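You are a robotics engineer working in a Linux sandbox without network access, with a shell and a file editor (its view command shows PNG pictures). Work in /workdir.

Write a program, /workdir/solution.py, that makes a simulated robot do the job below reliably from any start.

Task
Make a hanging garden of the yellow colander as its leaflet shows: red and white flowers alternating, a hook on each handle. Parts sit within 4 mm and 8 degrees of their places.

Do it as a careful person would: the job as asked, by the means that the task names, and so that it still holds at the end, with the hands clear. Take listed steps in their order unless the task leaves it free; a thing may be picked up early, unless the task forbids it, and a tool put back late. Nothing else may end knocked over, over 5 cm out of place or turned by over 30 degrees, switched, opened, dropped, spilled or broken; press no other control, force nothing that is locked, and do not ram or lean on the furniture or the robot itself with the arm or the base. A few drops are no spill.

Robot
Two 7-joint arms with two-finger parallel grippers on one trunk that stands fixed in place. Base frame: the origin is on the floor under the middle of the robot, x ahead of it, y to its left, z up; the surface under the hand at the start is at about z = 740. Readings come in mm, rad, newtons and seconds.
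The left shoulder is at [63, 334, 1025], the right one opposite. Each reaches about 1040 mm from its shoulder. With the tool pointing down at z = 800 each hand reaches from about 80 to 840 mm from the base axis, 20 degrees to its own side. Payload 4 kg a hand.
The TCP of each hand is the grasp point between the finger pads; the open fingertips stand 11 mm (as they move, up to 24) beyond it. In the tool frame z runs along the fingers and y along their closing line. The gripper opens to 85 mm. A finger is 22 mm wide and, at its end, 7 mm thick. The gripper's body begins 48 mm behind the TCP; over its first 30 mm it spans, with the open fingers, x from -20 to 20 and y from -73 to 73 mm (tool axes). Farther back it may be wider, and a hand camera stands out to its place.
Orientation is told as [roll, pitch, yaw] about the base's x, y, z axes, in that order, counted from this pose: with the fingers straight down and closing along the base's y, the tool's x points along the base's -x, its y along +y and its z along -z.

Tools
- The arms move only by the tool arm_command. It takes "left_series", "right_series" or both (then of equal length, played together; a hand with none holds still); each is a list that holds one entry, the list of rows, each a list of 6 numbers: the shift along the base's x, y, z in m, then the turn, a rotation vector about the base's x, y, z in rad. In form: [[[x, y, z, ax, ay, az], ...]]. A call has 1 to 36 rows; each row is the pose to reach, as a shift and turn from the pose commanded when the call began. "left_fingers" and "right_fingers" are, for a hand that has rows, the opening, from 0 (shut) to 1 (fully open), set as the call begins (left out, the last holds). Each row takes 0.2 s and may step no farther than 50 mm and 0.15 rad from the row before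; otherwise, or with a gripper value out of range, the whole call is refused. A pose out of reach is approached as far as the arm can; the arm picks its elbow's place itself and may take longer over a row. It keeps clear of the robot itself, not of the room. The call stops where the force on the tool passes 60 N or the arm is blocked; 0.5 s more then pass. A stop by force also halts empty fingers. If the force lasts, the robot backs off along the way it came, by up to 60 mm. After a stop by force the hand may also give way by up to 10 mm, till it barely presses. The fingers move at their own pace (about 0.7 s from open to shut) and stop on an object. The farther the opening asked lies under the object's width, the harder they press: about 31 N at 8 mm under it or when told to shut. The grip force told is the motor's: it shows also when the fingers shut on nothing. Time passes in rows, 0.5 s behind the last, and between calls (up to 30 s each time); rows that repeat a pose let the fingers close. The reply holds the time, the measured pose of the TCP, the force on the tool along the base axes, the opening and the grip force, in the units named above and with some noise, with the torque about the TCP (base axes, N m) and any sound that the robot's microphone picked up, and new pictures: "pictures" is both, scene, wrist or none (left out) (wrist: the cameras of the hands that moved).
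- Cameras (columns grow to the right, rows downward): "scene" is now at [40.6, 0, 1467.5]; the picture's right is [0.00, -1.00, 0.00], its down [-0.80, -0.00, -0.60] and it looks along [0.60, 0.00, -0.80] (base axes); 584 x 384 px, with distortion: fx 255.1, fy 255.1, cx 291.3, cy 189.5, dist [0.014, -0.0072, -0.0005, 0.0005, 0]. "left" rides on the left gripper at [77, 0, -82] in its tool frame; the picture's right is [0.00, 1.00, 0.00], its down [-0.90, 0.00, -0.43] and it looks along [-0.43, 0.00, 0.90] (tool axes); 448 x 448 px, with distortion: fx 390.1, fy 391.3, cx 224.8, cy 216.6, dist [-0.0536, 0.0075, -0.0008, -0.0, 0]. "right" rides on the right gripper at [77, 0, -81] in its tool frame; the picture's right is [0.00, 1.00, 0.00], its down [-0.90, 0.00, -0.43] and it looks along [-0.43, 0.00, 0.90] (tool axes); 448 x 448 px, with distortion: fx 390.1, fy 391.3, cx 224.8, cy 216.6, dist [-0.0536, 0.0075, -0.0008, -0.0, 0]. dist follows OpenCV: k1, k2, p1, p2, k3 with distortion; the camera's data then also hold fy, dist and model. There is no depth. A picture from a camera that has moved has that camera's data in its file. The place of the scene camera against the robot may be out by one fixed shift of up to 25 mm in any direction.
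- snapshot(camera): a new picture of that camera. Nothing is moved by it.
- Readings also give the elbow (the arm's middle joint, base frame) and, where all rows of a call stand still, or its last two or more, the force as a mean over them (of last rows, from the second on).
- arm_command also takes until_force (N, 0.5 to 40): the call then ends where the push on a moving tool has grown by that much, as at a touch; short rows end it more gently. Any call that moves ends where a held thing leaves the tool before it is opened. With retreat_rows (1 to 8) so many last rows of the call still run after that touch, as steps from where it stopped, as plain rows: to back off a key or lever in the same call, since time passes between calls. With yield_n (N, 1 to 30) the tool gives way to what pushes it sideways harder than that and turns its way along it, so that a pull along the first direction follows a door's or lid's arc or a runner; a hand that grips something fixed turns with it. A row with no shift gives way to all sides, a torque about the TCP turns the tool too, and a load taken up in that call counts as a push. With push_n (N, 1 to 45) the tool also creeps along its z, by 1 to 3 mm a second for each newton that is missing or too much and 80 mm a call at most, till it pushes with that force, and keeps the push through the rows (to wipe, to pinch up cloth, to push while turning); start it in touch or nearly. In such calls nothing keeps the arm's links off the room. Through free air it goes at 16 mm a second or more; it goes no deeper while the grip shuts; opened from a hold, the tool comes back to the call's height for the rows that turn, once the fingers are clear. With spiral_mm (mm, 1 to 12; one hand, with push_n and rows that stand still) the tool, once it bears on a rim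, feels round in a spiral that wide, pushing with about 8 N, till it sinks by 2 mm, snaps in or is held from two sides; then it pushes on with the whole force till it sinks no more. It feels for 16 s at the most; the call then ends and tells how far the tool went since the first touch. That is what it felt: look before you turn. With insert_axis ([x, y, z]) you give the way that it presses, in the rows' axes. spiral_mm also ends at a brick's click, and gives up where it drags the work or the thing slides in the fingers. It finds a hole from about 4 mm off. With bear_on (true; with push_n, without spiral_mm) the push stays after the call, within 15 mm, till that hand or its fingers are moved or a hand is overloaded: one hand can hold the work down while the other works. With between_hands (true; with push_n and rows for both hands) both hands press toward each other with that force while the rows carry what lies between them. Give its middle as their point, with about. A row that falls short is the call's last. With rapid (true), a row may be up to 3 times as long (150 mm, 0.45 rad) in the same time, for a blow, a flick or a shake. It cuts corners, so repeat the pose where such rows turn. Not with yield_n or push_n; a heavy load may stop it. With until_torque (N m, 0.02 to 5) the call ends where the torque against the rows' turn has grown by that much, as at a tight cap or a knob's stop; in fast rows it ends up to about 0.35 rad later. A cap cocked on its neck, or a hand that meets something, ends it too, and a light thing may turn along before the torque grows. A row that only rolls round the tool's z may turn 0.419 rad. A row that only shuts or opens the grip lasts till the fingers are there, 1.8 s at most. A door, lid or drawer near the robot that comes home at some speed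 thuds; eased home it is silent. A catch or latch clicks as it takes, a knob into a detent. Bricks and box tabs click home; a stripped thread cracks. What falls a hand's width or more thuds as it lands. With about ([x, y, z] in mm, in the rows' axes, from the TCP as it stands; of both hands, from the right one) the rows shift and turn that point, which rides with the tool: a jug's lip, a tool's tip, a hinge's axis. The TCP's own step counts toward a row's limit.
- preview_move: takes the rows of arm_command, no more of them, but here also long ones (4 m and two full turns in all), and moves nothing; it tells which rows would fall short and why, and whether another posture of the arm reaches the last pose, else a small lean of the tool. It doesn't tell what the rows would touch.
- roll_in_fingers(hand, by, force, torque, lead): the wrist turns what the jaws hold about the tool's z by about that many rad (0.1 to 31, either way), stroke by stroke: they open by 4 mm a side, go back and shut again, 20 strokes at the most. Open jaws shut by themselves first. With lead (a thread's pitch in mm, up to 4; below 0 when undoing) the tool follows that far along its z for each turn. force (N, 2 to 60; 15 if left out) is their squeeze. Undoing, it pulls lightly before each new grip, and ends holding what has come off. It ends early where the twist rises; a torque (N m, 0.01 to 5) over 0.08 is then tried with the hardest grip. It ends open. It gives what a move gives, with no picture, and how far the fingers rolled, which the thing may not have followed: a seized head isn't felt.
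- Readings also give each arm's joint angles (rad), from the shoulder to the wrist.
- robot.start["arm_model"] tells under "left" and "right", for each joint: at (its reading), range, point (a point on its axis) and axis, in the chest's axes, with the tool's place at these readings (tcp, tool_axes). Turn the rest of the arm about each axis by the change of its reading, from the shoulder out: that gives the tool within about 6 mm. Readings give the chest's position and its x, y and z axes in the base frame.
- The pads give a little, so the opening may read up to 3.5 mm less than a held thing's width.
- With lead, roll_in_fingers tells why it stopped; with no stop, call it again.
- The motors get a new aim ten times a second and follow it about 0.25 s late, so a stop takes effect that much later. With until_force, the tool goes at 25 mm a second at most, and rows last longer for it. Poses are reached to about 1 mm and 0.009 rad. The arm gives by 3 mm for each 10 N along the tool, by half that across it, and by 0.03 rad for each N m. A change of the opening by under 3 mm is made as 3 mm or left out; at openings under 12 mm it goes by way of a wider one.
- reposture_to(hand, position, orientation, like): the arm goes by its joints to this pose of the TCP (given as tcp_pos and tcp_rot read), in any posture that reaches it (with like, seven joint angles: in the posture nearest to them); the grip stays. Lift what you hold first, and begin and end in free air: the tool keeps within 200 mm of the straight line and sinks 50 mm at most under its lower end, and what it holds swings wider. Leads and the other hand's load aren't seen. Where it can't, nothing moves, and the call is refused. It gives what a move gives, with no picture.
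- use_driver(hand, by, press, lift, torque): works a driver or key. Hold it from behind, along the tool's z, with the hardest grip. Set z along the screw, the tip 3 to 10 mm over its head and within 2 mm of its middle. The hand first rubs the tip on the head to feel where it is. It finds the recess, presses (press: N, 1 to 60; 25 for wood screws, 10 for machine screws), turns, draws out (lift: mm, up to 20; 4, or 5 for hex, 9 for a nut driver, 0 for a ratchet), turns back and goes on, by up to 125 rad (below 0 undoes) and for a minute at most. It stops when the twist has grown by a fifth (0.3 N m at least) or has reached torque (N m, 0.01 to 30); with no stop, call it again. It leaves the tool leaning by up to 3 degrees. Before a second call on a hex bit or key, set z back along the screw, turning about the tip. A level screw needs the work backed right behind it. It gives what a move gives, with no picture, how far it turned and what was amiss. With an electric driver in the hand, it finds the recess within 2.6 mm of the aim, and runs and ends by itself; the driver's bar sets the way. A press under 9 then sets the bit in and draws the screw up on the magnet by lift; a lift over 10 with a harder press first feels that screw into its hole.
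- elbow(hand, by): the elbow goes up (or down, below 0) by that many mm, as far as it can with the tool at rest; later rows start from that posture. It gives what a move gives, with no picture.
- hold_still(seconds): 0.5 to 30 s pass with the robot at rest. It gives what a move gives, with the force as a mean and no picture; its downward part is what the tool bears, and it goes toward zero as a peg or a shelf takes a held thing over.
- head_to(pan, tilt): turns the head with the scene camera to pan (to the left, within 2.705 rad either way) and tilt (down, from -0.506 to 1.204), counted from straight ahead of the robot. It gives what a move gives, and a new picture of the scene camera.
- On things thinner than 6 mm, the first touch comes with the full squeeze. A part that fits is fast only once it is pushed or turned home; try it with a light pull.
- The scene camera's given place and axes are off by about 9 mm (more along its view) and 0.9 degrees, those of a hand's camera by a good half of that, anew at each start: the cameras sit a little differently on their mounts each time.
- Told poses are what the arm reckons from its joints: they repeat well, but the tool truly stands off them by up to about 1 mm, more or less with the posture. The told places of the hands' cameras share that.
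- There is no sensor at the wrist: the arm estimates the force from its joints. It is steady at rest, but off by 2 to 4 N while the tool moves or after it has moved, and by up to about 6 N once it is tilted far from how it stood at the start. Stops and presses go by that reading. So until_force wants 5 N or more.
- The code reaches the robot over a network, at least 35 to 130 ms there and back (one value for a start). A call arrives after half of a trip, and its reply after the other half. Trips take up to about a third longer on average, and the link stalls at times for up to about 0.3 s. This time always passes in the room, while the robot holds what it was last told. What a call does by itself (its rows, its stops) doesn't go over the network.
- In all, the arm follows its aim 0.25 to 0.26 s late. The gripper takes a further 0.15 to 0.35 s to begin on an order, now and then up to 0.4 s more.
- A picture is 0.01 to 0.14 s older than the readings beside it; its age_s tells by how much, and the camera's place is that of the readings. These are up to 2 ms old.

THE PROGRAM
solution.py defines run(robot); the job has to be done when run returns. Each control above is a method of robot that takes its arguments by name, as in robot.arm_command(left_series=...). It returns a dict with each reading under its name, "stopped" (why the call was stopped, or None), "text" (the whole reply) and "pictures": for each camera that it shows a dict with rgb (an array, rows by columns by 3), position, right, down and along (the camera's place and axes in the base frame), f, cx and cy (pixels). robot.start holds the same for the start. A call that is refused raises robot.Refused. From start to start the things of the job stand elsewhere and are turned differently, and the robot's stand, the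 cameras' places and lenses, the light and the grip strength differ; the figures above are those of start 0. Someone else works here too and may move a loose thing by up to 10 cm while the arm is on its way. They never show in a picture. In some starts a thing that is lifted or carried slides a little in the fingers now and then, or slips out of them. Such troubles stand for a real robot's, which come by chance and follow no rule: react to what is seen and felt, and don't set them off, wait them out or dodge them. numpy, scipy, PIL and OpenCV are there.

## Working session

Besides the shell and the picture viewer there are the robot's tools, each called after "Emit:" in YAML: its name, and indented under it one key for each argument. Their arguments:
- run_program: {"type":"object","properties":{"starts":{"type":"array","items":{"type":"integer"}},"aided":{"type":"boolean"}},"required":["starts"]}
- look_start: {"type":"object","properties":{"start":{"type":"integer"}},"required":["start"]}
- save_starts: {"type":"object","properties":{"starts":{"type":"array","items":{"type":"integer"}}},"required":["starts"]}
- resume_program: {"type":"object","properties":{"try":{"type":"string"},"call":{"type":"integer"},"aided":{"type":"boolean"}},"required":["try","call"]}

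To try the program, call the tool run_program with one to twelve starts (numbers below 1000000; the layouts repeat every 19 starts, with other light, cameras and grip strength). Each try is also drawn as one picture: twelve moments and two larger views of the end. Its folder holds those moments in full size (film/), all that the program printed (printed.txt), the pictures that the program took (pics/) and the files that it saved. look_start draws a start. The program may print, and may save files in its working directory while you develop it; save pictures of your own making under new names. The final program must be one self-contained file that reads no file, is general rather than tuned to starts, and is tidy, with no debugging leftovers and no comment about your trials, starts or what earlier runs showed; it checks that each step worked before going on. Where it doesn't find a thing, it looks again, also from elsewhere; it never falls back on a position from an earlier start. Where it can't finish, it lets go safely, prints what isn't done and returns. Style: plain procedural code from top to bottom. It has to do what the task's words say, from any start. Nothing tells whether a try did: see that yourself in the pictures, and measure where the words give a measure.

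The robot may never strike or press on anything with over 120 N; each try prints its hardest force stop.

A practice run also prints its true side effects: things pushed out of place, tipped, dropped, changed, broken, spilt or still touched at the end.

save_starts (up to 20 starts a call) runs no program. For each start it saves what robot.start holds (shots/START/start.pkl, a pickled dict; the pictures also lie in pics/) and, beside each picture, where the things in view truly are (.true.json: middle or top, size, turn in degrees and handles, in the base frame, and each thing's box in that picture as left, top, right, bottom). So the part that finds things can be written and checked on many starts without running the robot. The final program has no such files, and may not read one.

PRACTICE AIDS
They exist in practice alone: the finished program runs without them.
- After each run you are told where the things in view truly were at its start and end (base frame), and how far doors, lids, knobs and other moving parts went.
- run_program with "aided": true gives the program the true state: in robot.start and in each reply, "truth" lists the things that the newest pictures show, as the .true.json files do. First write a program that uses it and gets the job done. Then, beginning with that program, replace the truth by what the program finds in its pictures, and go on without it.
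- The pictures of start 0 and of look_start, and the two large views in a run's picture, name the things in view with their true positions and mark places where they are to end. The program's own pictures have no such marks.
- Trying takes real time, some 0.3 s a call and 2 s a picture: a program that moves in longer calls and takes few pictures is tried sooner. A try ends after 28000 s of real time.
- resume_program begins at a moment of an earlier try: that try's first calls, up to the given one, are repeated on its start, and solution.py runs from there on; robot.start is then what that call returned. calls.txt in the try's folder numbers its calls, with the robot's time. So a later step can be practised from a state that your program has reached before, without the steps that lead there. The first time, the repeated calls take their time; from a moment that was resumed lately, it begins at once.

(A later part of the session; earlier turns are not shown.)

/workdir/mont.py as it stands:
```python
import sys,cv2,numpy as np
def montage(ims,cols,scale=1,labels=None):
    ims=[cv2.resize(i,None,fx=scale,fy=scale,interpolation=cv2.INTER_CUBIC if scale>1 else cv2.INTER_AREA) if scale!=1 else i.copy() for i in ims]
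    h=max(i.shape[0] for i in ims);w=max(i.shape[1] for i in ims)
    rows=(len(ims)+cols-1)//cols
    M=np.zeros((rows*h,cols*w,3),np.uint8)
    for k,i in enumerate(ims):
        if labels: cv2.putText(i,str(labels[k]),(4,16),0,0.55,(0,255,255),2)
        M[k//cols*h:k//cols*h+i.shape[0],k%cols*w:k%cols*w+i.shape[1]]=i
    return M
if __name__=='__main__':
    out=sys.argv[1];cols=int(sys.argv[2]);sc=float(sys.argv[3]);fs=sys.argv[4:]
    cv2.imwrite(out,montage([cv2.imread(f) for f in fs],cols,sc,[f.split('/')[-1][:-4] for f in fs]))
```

```bash
cd /workdir; python3 -c "
import json,pickle
for s in range(19):
    t=json.load(open(f'shots/{s}/pics/000_scene.true.json'))['things']
    d=pickle.load(open(f'shots/{s}/start.pkl','rb'))
    print('==',s,len(t),d['head pan, tilt'],d['pictures']['scene']['position'],d['pictures']['scene']['f'],d['pictures']['left']['f'],d['left_tcp_pos'],d['right_tcp_pos'],d['chest position'],d['left_tcp_rot'],d['right_tcp_rot'])
    print('; '.join(f\"{x['name'].replace('flower plug','').replace('little clay ','')} {[int(c) for c in x['centre']]} {int(x['yaw'])}\" for x in sorted(t,key=lambda x:x['name'])))
"
```

```text
== 0 16 [0.0, 0.929] [  40.6    0.  1467.5] 255.1 390.1 [360.1, 108.3, 1144.1] [415.6, -196.6, 1110.8] [-0.2, 0.0, 1024.8] [0.0, 0.0, 0.0] [0.0, 0.0, 0.0]
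blue cup stopper [830, 306, 756] 171; clay watering cup [900, 300, 780] 84; cork pot disc [450, 331, 751] 163; large steel hook [748, -278, 770] -72; pot [471, -536, 767] -153; pot [586, -457, 767] 167; pot [601, -273, 767] -90; pot [628, -188, 767] 120; pot [574, -369, 767] 85; red  [356, -322, 788] -10; red  [524, -229, 788] -61; red  [747, -12, 788] 85; round drain pad [749, 377, 750] -85; white  [687, -425, 788] -122; white  [493, -325, 788] -171; yellow colander [560, 19, 805] -88
== 1 16 [-0.091, 0.883] [  44.    -9.  1471.9] 226.0 390.1 [446.9, 106.3, 1060.1] [463.1, -284.3, 1099.6] [0.1, -0.1, 1024.7] [0.0, 0.0, -0.002] [0.002, -0.002, 0.0]
blue cup stopper [748, 36, 756] -25; clay watering cup [800, 347, 780] 60; cork pot disc [528, 359, 751] 104; large steel hook [756, -294, 770] -92; pot [524, -198, 767] -85; pot [665, -516, 767] -43; pot [532, -311, 767] -78; pot [716, -184, 767] 51; pot [644, -293, 767] -97; red  [431, -418, 788] -167; red  [576, -558, 788] -39; red  [628, -204, 788] 127; round drain pad [890, 322, 750] -141; white  [855, -310, 788] -58; white  [450, -294, 788] -71; yellow colander [546, 30, 805] -81
== 2 16 [-0.003, 0.934] [ 4.0100e+01 -4.0000e-01  1.4669e+03] 251.0 390.1 [414.7, 198.5, 1102.5] [501.2, -210.0, 1053.0] [-0.1, 0.0, 1025.0] [0.0, 0.0, 0.001] [0.0, -0.002, 0.002]
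blue cup stopper [671, 316, 756] -89; clay watering cup [888, 319, 780] -108; cork pot disc [499, 370, 751] 2; large steel hook [731, -251, 770] -81; pot [600, -166, 767] -17; pot [345, -216, 767] -48; pot [451, -268, 767] -153; pot [699, -151, 767] -114; pot [847, -266, 767] 129; pot [395, -366, 767] -48; red  [548, -366, 788] -162; red  [820, -426, 788] -103; red  [594, -257, 788] 113; white  [654, -339, 788] 137; white  [353, -61, 788] -79; yellow colander [566, 83, 805] 4
== 3 16 [0.051, 0.956] [  38.     4.8 1464.9] 295.4 390.1 [490.4, 234.9, 1066.5] [472.0, -269.5, 1045.1] [0.1, 0.0, 1024.8] [0.0, 0.0, 0.002] [0.0, -0.002, 0.0]
blue cup stopper [747, 543, 756] 10; clay watering cup [753, 194, 780] -154; cork pot disc [495, 392, 751] -92; large steel hook [766, -207, 770] -98; pot [565, -260, 767] -111; pot [891, -234, 767] 70; pot [327, 18, 767] 76; pot [646, -473, 767] -149; pot [679, -223, 767] -89; red  [836, -376, 788] -171; red  [681, -148, 788] 117; red  [794, -479, 788] 99; round drain pad [758, 391, 750] 127; white  [412, -71, 788] -26; white  [524, -347, 788] -3; yellow colander [584, 60, 805] -90
== 4 16 [0.176, 0.991] [  33.4   16.  1461.5] 279.6 390.1 [424.7, 174.7, 1128.2] [362.6, -100.5, 1139.7] [0.2, -0.1, 1024.8] [0.002, 0.0, -0.002] [0.0, 0.0, 0.0]
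blue cup stopper [867, 506, 756] 99; clay watering cup [895, 424, 780] 179; cork pot disc [482, 464, 751] 137; large steel hook [758, -135, 770] -95; pot [433, -306, 767] -142; pot [526, -416, 767] -167; pot [644, -219, 767] -94; pot [716, 44, 767] 17; pot [620, -321, 767] 151; red  [556, -187, 788] -177; red  [676, -83, 788] -119; red  [872, -149, 788] 175; round drain pad [737, 362, 750] -17; white  [725, -355, 788] -50; white  [537, -299, 788] -84; yellow colander [503, 137, 805] -179
== 5 16 [0.024, 0.97] [  36.8    2.4 1463.5] 239.0 390.1 [434.8, 149.7, 1093.7] [379.9, -258.5, 1146.3] [0.1, -0.1, 1024.6] [0.0, 0.0, 0.0] [-0.002, -0.002, 0.002]
blue cup stopper [681, 296, 756] -110; clay watering cup [624, 157, 780] 135; cork pot disc [504, 354, 751] 5; large steel hook [756, -259, 770] -86; pot [519, -333, 767] -79; pot [913, -345, 767] 95; pot [601, -201, 767] -111; pot [747, -144, 767] -108; pot [420, -264, 767] -166; red  [601, -386, 788] -35; red  [666, -494, 788] 70; red  [779, -477, 788] -54; round drain pad [865, 215, 750] 43; white  [647, -284, 788] -68; white  [489, -438, 788] 178; yellow colander [421, -19, 805] -3
== 6 16 [0.136, 0.963] [  36.6   12.8 1464.1] 290.2 390.1 [424.2, 177.7, 1108.8] [382.9, -253.8, 1146.9] [-0.1, 0.1, 1025.2] [0.0, 0.0, 0.002] [0.0, 0.0, 0.0]
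blue cup stopper [704, 38, 756] -156; clay watering cup [737, 135, 780] 52; cork pot disc [506, 450, 751] 100; large steel hook [733, -232, 770] -80; pot [511, -139, 767] -18; pot [680, -137, 767] -63; pot [484, -281, 767] 154; pot [822, -234, 767] 90; pot [629, -357, 767] 82; red  [391, -166, 788] 17; red  [551, -430, 788] 172; red  [744, -47, 788] -8; round drain pad [713, 297, 750] 51; white  [756, -451, 788] -115; white  [440, -363, 788] 13; yellow colander [481, 99, 805] 115
== 7 16 [0.112, 0.937] [  39.2   10.6 1466.6] 225.7 390.1 [425.4, 175.0, 1114.7] [453.8, -299.4, 1097.6] [-0.1, -0.1, 1024.9] [0.0, 0.0, 0.001] [0.0, -0.002, 0.002]
blue cup stopper [746, 103, 756] -177; clay watering cup [768, 336, 780] 55; cork pot disc [490, 434, 751] -114; large steel hook [731, -266, 770] -104; pot [372, -156, 767] 156; pot [740, 22, 767] 65; pot [822, -319, 767] 43; pot [613, -162, 767] 91; pot [738, -147, 767] -103; red  [388, -291, 788] -176; red  [627, -256, 788] -140; red  [407, -452, 788] 122; round drain pad [820, 501, 750] -61; white  [564, -351, 788] 18; white  [665, -511, 788] -90; yellow colander [547, 54, 805] -93
== 8 16 [0.084, 0.953] [  38.1    8.  1465.2] 275.5 390.1 [441.6, 128.5, 1068.3] [431.6, -157.4, 1062.0] [0.0, 0.1, 1024.8] [0.0, 0.0, 0.0] [0.002, 0.0, 0.002]
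blue cup stopper [752, 276, 756] 129; clay watering cup [735, 355, 780] 94; cork pot disc [523, 412, 751] -21; large steel hook [733, -220, 770] -103; pot [332, -206, 767] -111; pot [539, -229, 767] -173; pot [445, -140, 767] -162; pot [702, -108, 767] 78; pot [519, -312, 767] 169; red  [812, -382, 788] 75; red  [639, -340, 788] -58; red  [893, -284, 788] -49; round drain pad [758, 522, 750] -2; white  [415, -329, 788] -79; white  [684, -451, 788] -173; yellow colander [565, 90, 805] -92
== 9 16 [-0.157, 0.939] [  38.4  -15.1 1466.4] 272.6 390.1 [456.3, 52.3, 1152.3] [461.7, -376.0, 1105.7] [0.0, 0.1, 1025.0] [0.0, 0.0, 0.0] [0.0, 0.0, 0.0]
blue cup stopper [884, 152, 756] 153; clay watering cup [828, 325, 780] -173; cork pot disc [478, 231, 751] -65; large steel hook [734, -361, 770] -94; pot [837, -508, 767] -78; pot [639, -341, 767] 96; pot [387, -356, 767] 15; pot [726, -685, 767] -120; pot [607, -433, 767] 42; red  [497, -471, 788] -44; red  [416, -600, 788] -135; red  [688, -503, 788] -87; round drain pad [707, 273, 750] -86; white  [694, -576, 788] -95; white  [592, -560, 788] -80; yellow colander [510, -134, 805] 165
== 10 16 [-0.15, 0.932] [  39.2  -14.4 1467.1] 230.9 390.1 [543.2, -5.3, 1070.6] [354.0, -292.7, 1152.7] [-0.3, 0.0, 1025.0] [0.0, 0.0, 0.0] [0.0, 0.002, 0.002]
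blue cup stopper [462, 189, 756] -86; clay watering cup [558, 404, 780] -52; cork pot disc [811, 294, 751] 81; large steel hook [734, -283, 770] -103; pot [516, -629, 767] 93; pot [591, -236, 767] -113; pot [460, -510, 767] 141; pot [545, -374, 767] 66; pot [754, -626, 767] 1; red  [481, -244, 788] 99; red  [631, -400, 788] -105; red  [757, -543, 788] -103; round drain pad [729, 49, 750] -70; white  [664, -608, 788] 140; white  [331, -315, 788] 147; yellow colander [525, -62, 805] -180
== 11 16 [0.038, 1.044] [  29.8    3.3 1456.9] 284.1 390.1 [486.0, 244.5, 1061.4] [432.8, -155.4, 1079.5] [0.0, 0.1, 1024.9] [0.0, -0.002, 0.0] [0.0, 0.0, 0.002]
blue cup stopper [759, 601, 756] 86; clay watering cup [761, 430, 780] -130; cork pot disc [479, 402, 751] -12; large steel hook [696, -123, 770] -82; pot [428, -321, 767] 98; pot [544, -97, 767] -66; pot [375, -73, 767] -28; pot [566, -354, 767] 106; pot [811, -246, 767] -128; red  [480, -493, 788] -23; red  [588, -449, 788] -2; red  [533, -255, 788] -66; round drain pad [689, 318, 750] 138; white  [837, -352, 788] 145; white  [723, -293, 788] 68; yellow colander [473, 114, 805] 175
== 12 16 [-0.133, 0.942] [  38.5  -12.5 1466.1] 297.1 390.1 [542.5, 34.5, 1073.7] [449.9, -304.5, 1105.8] [-0.2, -0.1, 1024.7] [0.0, 0.0, 0.002] [0.0, 0.002, 0.001]
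blue cup stopper [754, 174, 756] 9; clay watering cup [735, 409, 780] 178; cork pot disc [432, 281, 751] 174; large steel hook [759, -408, 770] -92; pot [370, -549, 767] -58; pot [669, -483, 767] 143; pot [455, -294, 767] -134; pot [651, -302, 767] -91; pot [486, -613, 767] 175; red  [393, -401, 788] -24; red  [718, -186, 788] 77; red  [680, -619, 788] 52; round drain pad [753, 290, 750] -14; white  [889, -385, 788] 39; white  [482, -504, 788] 152; yellow colander [544, -33, 805] -90
== 13 16 [-0.173, 0.979] [  34.8  -15.9 1462.8] 296.4 390.1 [441.8, 126.0, 1132.3] [380.5, -258.8, 1130.7] [-0.1, 0.0, 1024.8] [0.0, 0.0, 0.0] [0.0, -0.002, 0.0]
blue cup stopper [842, 270, 756] -118; clay watering cup [743, 300, 780] -100; cork pot disc [557, 298, 751] 89; large steel hook [762, -318, 770] -90; pot [522, -541, 767] 171; pot [560, -292, 767] -91; pot [395, -338, 767] -99; pot [703, -234, 767] 174; pot [601, -527, 767] -90; red  [847, -341, 788] 18; red  [521, -411, 788] -25; red  [630, -372, 788] -88; round drain pad [784, 441, 750] -36; white  [783, -515, 788] -173; white  [416, -454, 788] 146; yellow colander [588, -21, 805] -77
== 14 16 [-0.005, 0.927] [ 4.0700e+01 -5.0000e-01  1.4676e+03] 274.8 390.1 [428.5, 167.3, 1073.5] [411.6, -204.2, 1096.3] [0.1, 0.1, 1024.7] [0.0, 0.0, 0.002] [0.001, -0.002, 0.002]
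blue cup stopper [746, 313, 756] 39; clay watering cup [717, 398, 780] 44; cork pot disc [450, 348, 751] 105; large steel hook [769, -281, 770] -96; pot [397, -322, 767] 147; pot [830, -476, 767] -12; pot [493, -197, 767] -102; pot [684, -214, 767] -88; pot [383, -427, 767] -97; red  [502, -313, 788] -80; red  [924, -330, 788] -39; red  [494, -462, 788] 28; round drain pad [920, 374, 750] -57; white  [585, -509, 788] -178; white  [636, -296, 788] -141; yellow colander [547, 21, 805] 157
== 15 16 [-0.021, 0.967] [  37.1   -1.9 1463.8] 281.8 390.1 [454.5, 70.7, 1051.3] [484.9, -377.3, 1104.9] [0.0, 0.0, 1024.8] [0.0, 0.0, 0.002] [0.0, -0.002, 0.002]
blue cup stopper [647, 284, 756] -152; clay watering cup [740, 301, 780] -18; cork pot disc [432, 315, 751] 65; large steel hook [783, -319, 770] -93; pot [546, -338, 767] -111; pot [552, -192, 767] -67; pot [631, -384, 767] -1; pot [542, -422, 767] 86; pot [313, -440, 767] -116; red  [391, -256, 788] -177; red  [601, -520, 788] -28; red  [650, -248, 788] -145; round drain pad [771, 441, 750] 166; white  [849, -383, 788] -64; white  [306, -242, 788] -157; yellow colander [528, -10, 805] -178
== 16 16 [0.183, 0.939] [  38.1   17.4 1466.5] 246.0 390.1 [417.7, 191.9, 1078.8] [434.6, -149.3, 1129.9] [0.1, -0.1, 1024.9] [0.002, 0.0, -0.002] [0.0, 0.0, 0.0]
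blue cup stopper [720, 427, 756] -107; clay watering cup [717, 258, 780] 64; cork pot disc [546, 545, 751] 89; large steel hook [831, -120, 770] -66; pot [511, -178, 767] -139; pot [550, 6, 767] -78; pot [709, -51, 767] -110; pot [619, -171, 767] 168; pot [700, 33, 767] 80; red  [582, -97, 788] 0; red  [736, -193, 788] 103; red  [439, -62, 788] -140; round drain pad [714, 350, 750] 95; white  [639, -340, 788] 14; white  [744, -388, 788] -175; yellow colander [506, 252, 805] -8
== 17 16 [-0.063, 0.958] [  37.8   -5.9 1464.7] 236.2 390.1 [453.1, 79.2, 1071.6] [398.5, -229.5, 1106.2] [0.2, 0.0, 1024.6] [0.0, 0.0, 0.002] [0.0, -0.002, 0.002]
blue cup stopper [697, 15, 756] -13; clay watering cup [815, 321, 780] 21; cork pot disc [514, 320, 751] 124; large steel hook [763, -307, 770] -101; pot [551, -230, 767] -66; pot [561, -421, 767] -22; pot [451, -223, 767] -2; pot [888, -334, 767] -33; pot [644, -84, 767] -71; pot [633, -191, 767] 177; red  [403, -467, 788] -116; red  [646, -445, 788] -155; red  [432, -363, 788] -68; round drain pad [824, 414, 750] 39; white  [479, -538, 788] 170; yellow colander [439, -29, 805] 178
== 18 16 [-0.182, 0.927] [  39.1  -17.4 1467.5] 233.4 390.1 [444.2, 119.5, 1086.1] [401.3, -224.4, 1106.4] [0.2, 0.0, 1024.7] [0.0, 0.0, 0.002] [0.0, -0.002, 0.0]
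blue cup stopper [733, 375, 756] 166; clay watering cup [749, 156, 780] -90; cork pot disc [487, 265, 751] 77; large steel hook [744, -274, 770] -85; pot [435, -353, 767] -30; pot [630, -306, 767] -84; pot [639, -445, 767] -173; pot [658, -212, 767] -96; pot [408, -236, 767] 44; red  [856, -491, 788] 120; red  [591, -542, 788] 141; red  [859, -392, 788] 117; round drain pad [821, 301, 750] 97; white  [702, -532, 788] -118; white  [359, -445, 788] 12; yellow colander [625, -26, 805] -174
```

View /workdir/runs/002_start1/pics/000_scene.png

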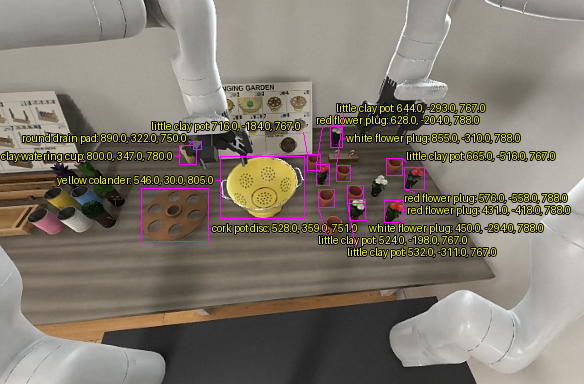

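```bash
mkdir -p /workdir/dev && cd /workdir/dev && cat > x0.py <<'E'
import numpy as np, cv2, pickle
from scipy.spatial.transform import Rotation as Rot
R0=np.diag([-1.,1,-1])
class S: pass
st=S()
def rot(roll=0,pitch=0,yaw=0): return Rot.from_euler('xyz',[roll,pitch,yaw]).as_matrix()@R0
def pose(h): return np.array(st.r[h+'_tcp_pos'],float), rot(*st.r[h+'_tcp_rot'])
def goto(h,p,R=None,fing=None,step=40,**kw):
    p0,Ra=pose(h)
    if R is None: R=Ra
    d=np.array(p,float)-p0; w=Rot.from_matrix(R@Ra.T).as_rotvec()
    n=int(max(1,np.ceil(np.linalg.norm(d)/step),np.ceil(np.linalg.norm(w)/0.13)))
    rows=[[*(d*k/n/1000),*(w*k/n)] for k in range(1,n+1)]
    a={h+'_series':[[list(map(float,r)) for r in rows]]}
    if fing is not None: a[h+'_fingers']=fing
    st.r=st.robot.arm_command(**a,**kw)
    if st.r['stopped']: print('stopped',st.r['stopped'])
    return st.r
def snap(c,name):
    r=st.robot.snapshot(camera=c)
    pickle.dump(r,open(name+'.pkl','wb'))
    return r
E
cat x0.py - > ../solution.py <<'E'
def run(robot):
    st.robot=robot; st.r=robot.start
    print([m for m in dir(robot) if not m.startswith('_')])
    goto('left',[400,400,1144])
    R=rot(0,-0.25,0)
    c0=np.array([916,-15,840.]); n=np.array([-0.6,0,0.8]); up=np.array([0.8,0,0.6])
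    r=goto('right',[600,-15,1100],R)
    print(r['text'])
    k=0
    for a,b,d in [(0,0,380),(70,130,190),(70,0,190),(70,-130,190),(0,-130,190),(0,0,190),(0,130,190),(-80,80,210),(-80,-80,210)]:
        cam=c0+up*(a+25)+np.array([0,b,0])+n*d
        p=cam-R@np.array([77,0,-81])
        r=goto('right',p,R)
        print(p,r['right_tcp_pos'],r['right_tcp_rot'])
        r=snap('right',f'l{k}');k+=1
    print(r['text'],r.keys())
    r=robot.preview_move(right_series=[[[0.5,0,0,0,0,0]]])
    print(r)
E
```

```text
(no output)
```

Emit:
run_program:
  starts: [0]

```text
start 0: the program ran to its end; ended at 18 s after 21 calls; force stops 0; side effects: none; picture: runs/003_start0/film.png
truly, at the start (base frame, mm): yellow colander middle [560.0, 19.0, 805.0], turned -88.0 degrees; blue cup stopper middle [830.0, 306.0, 756.0], turned 171.0 degrees; cork pot disc middle [450.0, 331.0, 751.0], turned 163.0 degrees; clay watering cup middle [900.0, 300.0, 780.0], turned 84.0 degrees; round drain pad middle [749.0, 377.0, 750.0], turned -85.0 degrees; white flower plug middle [687.0, -425.0, 788.0], turned -122.0 degrees; red flower plug middle [356.0, -322.0, 788.0], turned -10.0 degrees; little clay pot middle [471.0, -536.0, 767.0], turned -153.0 degrees; white flower plug middle [493.0, -325.0, 788.0], turned -171.0 degrees; little clay pot middle [586.0, -457.0, 767.0], turned 167.0 degrees; red flower plug middle [524.0, -229.0, 788.0], turned -61.0 degrees; little clay pot middle [601.0, -273.0, 767.0], turned -90.0 degrees; large steel hook middle [748.0, -278.0, 770.0], turned -72.0 degrees; little clay pot middle [628.0, -188.0, 767.0], turned 120.0 degrees; red flower plug middle [747.0, -12.0, 788.0], turned 85.0 degrees; little clay pot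 middle [574.0, -369.0, 767.0], turned 85.0 degrees
truly, at the end (base frame, mm): yellow colander middle [560.0, 19.0, 805.0], turned -88.0 degrees; blue cup stopper middle [830.0, 306.0, 756.0], turned 171.0 degrees; cork pot disc middle [450.0, 331.0, 751.0], turned 163.0 degrees; clay watering cup middle [900.0, 300.0, 780.0], turned 84.0 degrees; round drain pad middle [749.0, 377.0, 750.0], turned -85.0 degrees; white flower plug middle [687.0, -425.0, 788.0], turned -122.0 degrees; red flower plug middle [356.0, -322.0, 788.0], turned -10.0 degrees; white flower plug middle [493.0, -325.0, 788.0], turned -171.0 degrees; red flower plug middle [524.0, -229.0, 788.0], turned -61.0 degrees; little clay pot middle [601.0, -273.0, 767.0], turned -90.0 degrees; little clay pot middle [628.0, -188.0, 767.0], turned 120.0 degrees; red flower plug middle [747.0, -12.0, 788.0], turned 85.0 degrees; little clay pot middle [574.0, -369.0, 767.0], turned 85.0 degrees; little clay pot middle [402.0, -178.0, 767.0], turned 92.0 degrees; colander leaflet middle [894.0, -5.0, 873.0], turned -90.0 degrees; hook block middle [756.0, -309.0, 752.0], turned -72.0 degrees
['Refused', 'start']
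time_s: 7.6
left_tcp_pos: [400.5, 399.1, 1144.1]
left_tcp_rot: [0.0, 0.0, 0.0]
left_contact_force: [0.2, 0.5, 0.7]
left_moment: [-0.08, -0.1, 0.14]
left_opening: 85.1
left_gripper_force: 0.1
left_joint angles: [-1.197, 0.569, -1.761, 1.436, 0.572, 1.785, 2.679]
left_elbow: [129.2, 541.0, 1383.2]
right_tcp_pos: [599.7, -14.3, 1099.9]
right_tcp_rot: [-0.002, -0.245, -0.003]
right_contact_force: [-1.0, 1.7, 1.0]
right_moment: [-0.25, -0.23, -0.13]
right_opening: 85.1
right_gripper_force: 0.1
right_joint angles: [0.281, 0.766, -0.927, 0.794, 0.796, 1.628, 2.262]
right_elbow: [338.9, -258.1, 1331.1]
right joints allow a turn about the tool's z of: [5.585, -0.873]
chest position: [-0.2, 0.0, 1024.8]
chest axes: [[1.0, 0.0, 0.0], [0.0, 1.0, 0.0], [0.0, 0.0, 1.0]]
head pan, tilt: [0.0, 0.929]
[ 802.64597717  -15.         1099.5681987 ] [689.1, -16.1, 1098.8] [0.007, -0.257, -0.002]
[972.64597717 115.         989.5681987 ] [690.9, -15.5, 1097.2] [0.007, -0.259, -0.002]
[972.64597717 -15.         989.5681987 ] [695.0, -16.1, 1094.6] [0.005, -0.267, -0.002]
[ 972.64597717 -145.          989.5681987 ] [702.5, -20.8, 1090.0] [0.009, -0.269, -0.002]
[ 916.64597717 -145.          947.5681987 ] [719.3, -32.5, 1076.6] [0.01, -0.272, 0.002]
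[916.64597717 -15.         947.5681987 ] [725.6, -33.1, 1071.3] [0.012, -0.281, 0.0]
[916.64597717 115.         947.5681987 ] [728.2, -31.1, 1067.3] [0.012, -0.285, 0.002]
[840.64597717  65.         915.5681987 ] [732.4, -26.0, 1058.2] [0.021, -0.286, 0.0]
[840.64597717 -95.         915.5681987 ] [763.0, -47.2, 1015.7] [0.016, -0.286, 0.0]
taken dict_keys(['stopped', 'text', 'taken', 'pictures'])
{'stopped': None, 'text': 'right hand would fall short: row 1 (row 1: joint 4 at its end (1 is at the shoulder); short by 498.0 mm and 0.0 rad; no clear posture reaches the last pose from here)', 'right hand would fall short': 'row 1 (row 1: joint 4 at its end (1 is at the shoulder); short by 498.0 mm and 0.0 rad; no clear posture reaches the last pose from here)', 'pictures': {}}
```

```bash
cd /workdir; ls -R runs/003_start0 | head -70; cat runs/003_start0/calls.txt | cut -c1-250
```

```text
runs/003_start0:
calls.txt
film
film.png
l0.pkl
l1.pkl
l2.pkl
l3.pkl
l4.pkl
l5.pkl
l6.pkl
l7.pkl
l8.pkl
pics
printed.txt
solution.py

runs/003_start0/film:
00_0s.png
01_0s.png
02_6s.png
03_6s.png
04_6s.png
05_11s.png
06_11s.png
07_18s.png
08_18s.png
09_18s.png
10_18s.png
11_18s.png

runs/003_start0/pics:
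000_left.json
000_left.png
000_right.json
000_right.png
000_scene.json
000_scene.png
005_right.json
005_right.png
007_right.json
007_right.png
010_right.json
010_right.png
012_right.json
012_right.png
014_right.json
014_right.png
016_right.json
016_right.png
018_right.json
018_right.png
020_right.json
020_right.png
023_right.json
023_right.png
1 5.7 s arm_command
2 7.6 s arm_command
3 9.2 s arm_command
4 9.3 s snapshot
5 10.1 s arm_command
6 10.1 s snapshot
7 10.9 s arm_command
8 11.0 s snapshot
9 11.8 s arm_command
10 11.8 s snapshot
11 12.8 s arm_command
12 12.9 s snapshot
13 13.7 s arm_command
14 13.7 s snapshot
15 14.5 s arm_command
16 14.6 s snapshot
17 15.7 s arm_command
18 15.8 s snapshot
19 17.7 s arm_command
20 17.8 s snapshot
21 17.9 s preview_move
```

View /workdir/runs/003_start0/film.png

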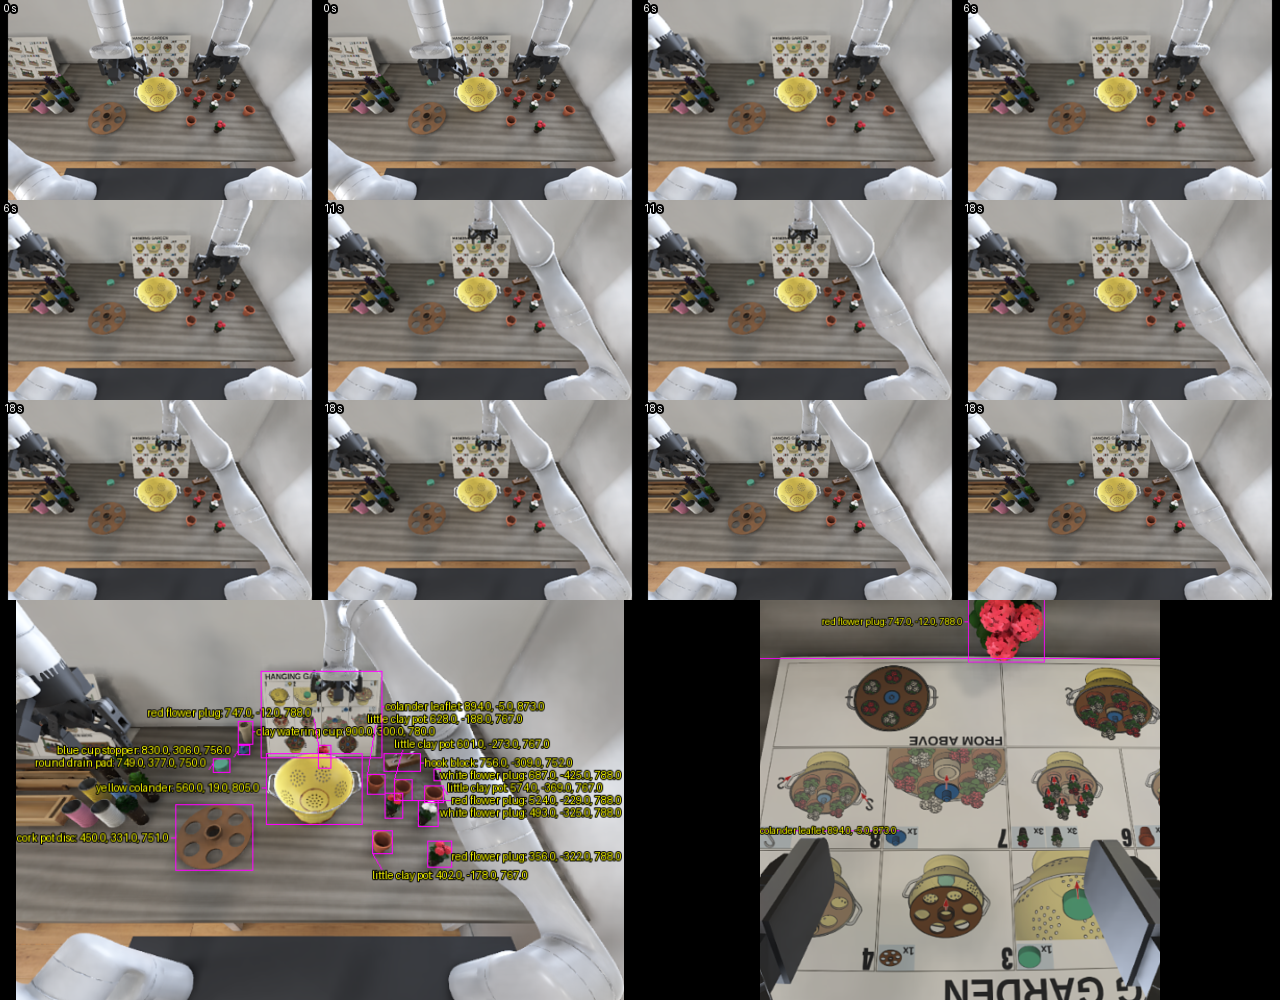

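```bash
cd /workdir/dev && cat x0.py - > ../solution.py <<'E'
def run(robot):
    st.robot=robot; st.r=robot.start
    c0=np.array([894,-5,873.]); n=np.array([-0.785,0,0.62]); up=np.array([0.62,0,0.785])
    k=0
    goto('left',[400,400,1144])
    for h,sg in (('right',-1),('left',1)):
        R=rot(0,-0.72,-sg*0.3)
        al=R@np.array([-0.43,0,0.9])
        goto(h,[620,sg*150,1100],R)
        for a,b,d in [(70,150,170),(70,50,170),(0,150,170),(0,50,170),(-90,90,190)]:
            cam=c0+up*(a+15)+np.array([0,sg*b,0])-al*d
            p=cam-R@np.array([77,0,-81])
            W=p-310*R[:,2]
            r=goto(h,p,R)
            print(p,r[h+'_tcp_pos'],r[h+'_tcp_rot'],np.linalg.norm(W-[60,sg*334,1025]))
            r=snap(h,f'l{k}');k+=1
        goto(h,[620,sg*150,1100],R)
        goto(h,[400,sg*400,1144],rot())
E
```

```text
(no output)
```

Emit:
run_program:
  starts: [3]

```text
start 3: the program ran to its end; ended at 37 s after 27 calls; force stops 0; side effects: none; picture: runs/004_start3/film.png
truly, at the start (base frame, mm): yellow colander middle [584.0, 60.0, 805.0], turned -90.0 degrees; blue cup stopper middle [747.0, 543.0, 756.0], turned 10.0 degrees; cork pot disc middle [495.0, 392.0, 751.0], turned -92.0 degrees; clay watering cup middle [753.0, 194.0, 780.0], turned -154.0 degrees; round drain pad middle [758.0, 391.0, 750.0], turned 127.0 degrees; white flower plug middle [412.0, -71.0, 788.0], turned -26.0 degrees; red flower plug middle [836.0, -376.0, 788.0], turned -171.0 degrees; little clay pot middle [565.0, -260.0, 767.0], turned -111.0 degrees; white flower plug middle [524.0, -347.0, 788.0], turned -3.0 degrees; little clay pot middle [891.0, -234.0, 767.0], turned 70.0 degrees; red flower plug middle [681.0, -148.0, 788.0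], turned 117.0 degrees; little clay pot middle [327.0, 18.0, 767.0], turned 76.0 degrees; large steel hook middle [766.0, -207.0, 770.0], turned -98.0 degrees; little clay pot middle [646.0, -473.0, 767.0], turned -149.0 degrees; red flower plug middle [794.0, -479.0, 788.0], turned 99.0 degrees; little clay pot middle [679.0, -223.0, 767.0], turned -89.0 degrees
truly, at the end (base frame, mm): yellow colander middle [584.0, 60.0, 805.0], turned -90.0 degrees; blue cup stopper middle [747.0, 543.0, 756.0], turned 10.0 degrees; cork pot disc middle [495.0, 392.0, 751.0], turned -92.0 degrees; clay watering cup middle [753.0, 194.0, 780.0], turned -154.0 degrees; round drain pad middle [758.0, 391.0, 750.0], turned 127.0 degrees; white flower plug middle [412.0, -71.0, 788.0], turned -26.0 degrees; red flower plug middle [836.0, -376.0, 788.0], turned -171.0 degrees; little clay pot middle [565.0, -260.0, 767.0], turned -111.0 degrees; white flower plug middle [524.0, -347.0, 788.0], turned -3.0 degrees; little clay pot middle [891.0, -234.0, 767.0], turned 70.0 degrees; red flower plug middle [681.0, -148.0, 788.0], turned 117.0 degrees; little clay pot middle [327.0, 18.0, 767.0], turned 76.0 degrees; large steel hook middle [766.0, -207.0, 770.0], turned -98.0 degrees; little clay pot middle [646.0, -473.0, 767.0], turned -149.0 degrees; red flower plug middle [794.0, -479.0, 788.0], turned 99.0 degrees; little clay pot middle [679.0, -223.0, 767.0], turned -89.0 degrees
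[ 904.14582194 -168.16354985  996.42661272] [904.6, -168.2, 996.2] [0.005, -0.719, 0.299] 688.4456369862002
[904.14582194 -68.16354985 996.42661272] [903.6, -68.3, 996.2] [-0.009, -0.717, 0.305] 710.663965918552
[ 860.74582194 -168.16354985  941.47661272] [860.6, -168.4, 942.4] [0.0, -0.726, 0.302] 632.5075624685968
[860.74582194 -68.16354985 941.47661272] [861.0, -67.8, 940.6] [0.002, -0.721, 0.298] 656.6214236146393
[ 787.43024963 -113.58175129  878.68840766] [787.4, -114.4, 878.4] [0.001, -0.723, 0.298] 562.4172172211496
stopped stopped in row 9 (right hand): the arm was blocked; the commanded pose is now the measured one
[904.14582194 158.16354985 996.42661272] [903.9, 158.1, 996.9] [0.005, -0.716, -0.302] 690.0478119828437
[904.14582194  58.16354985 996.42661272] [904.2, 59.7, 997.7] [0.003, -0.719, -0.302] 713.6188479798301
[860.74582194 158.16354985 941.47661272] [860.3, 156.9, 939.7] [-0.003, -0.723, -0.295] 634.2510577972581
[860.74582194  58.16354985 941.47661272] [860.9, 59.4, 942.7] [-0.004, -0.721, -0.297] 659.818370225239
[787.43024963 103.58175129 878.68840766] [787.5, 102.7, 878.2] [-0.004, -0.721, -0.297] 565.3435680493777
```

```bash
cd /workdir; python3 -c "
from mont import *
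import pickle
ims=[list(pickle.load(open(f'runs/004_start3/l{i}.pkl','rb'))['pictures'].values())[0]['rgb'][::-1,::-1,::-1].copy() for i in range(10)]
cv2.imwrite('v/a.png',montage([ims[i] for i in (5,6,1,0)],2,2))
cv2.imwrite('v/b.png',montage([ims[i] for i in (7,8,3,2)],2,2))
cv2.imwrite('v/c.png',montage([ims[i] for i in (9,4)],2,2))
"
```

```text
(no output)
```

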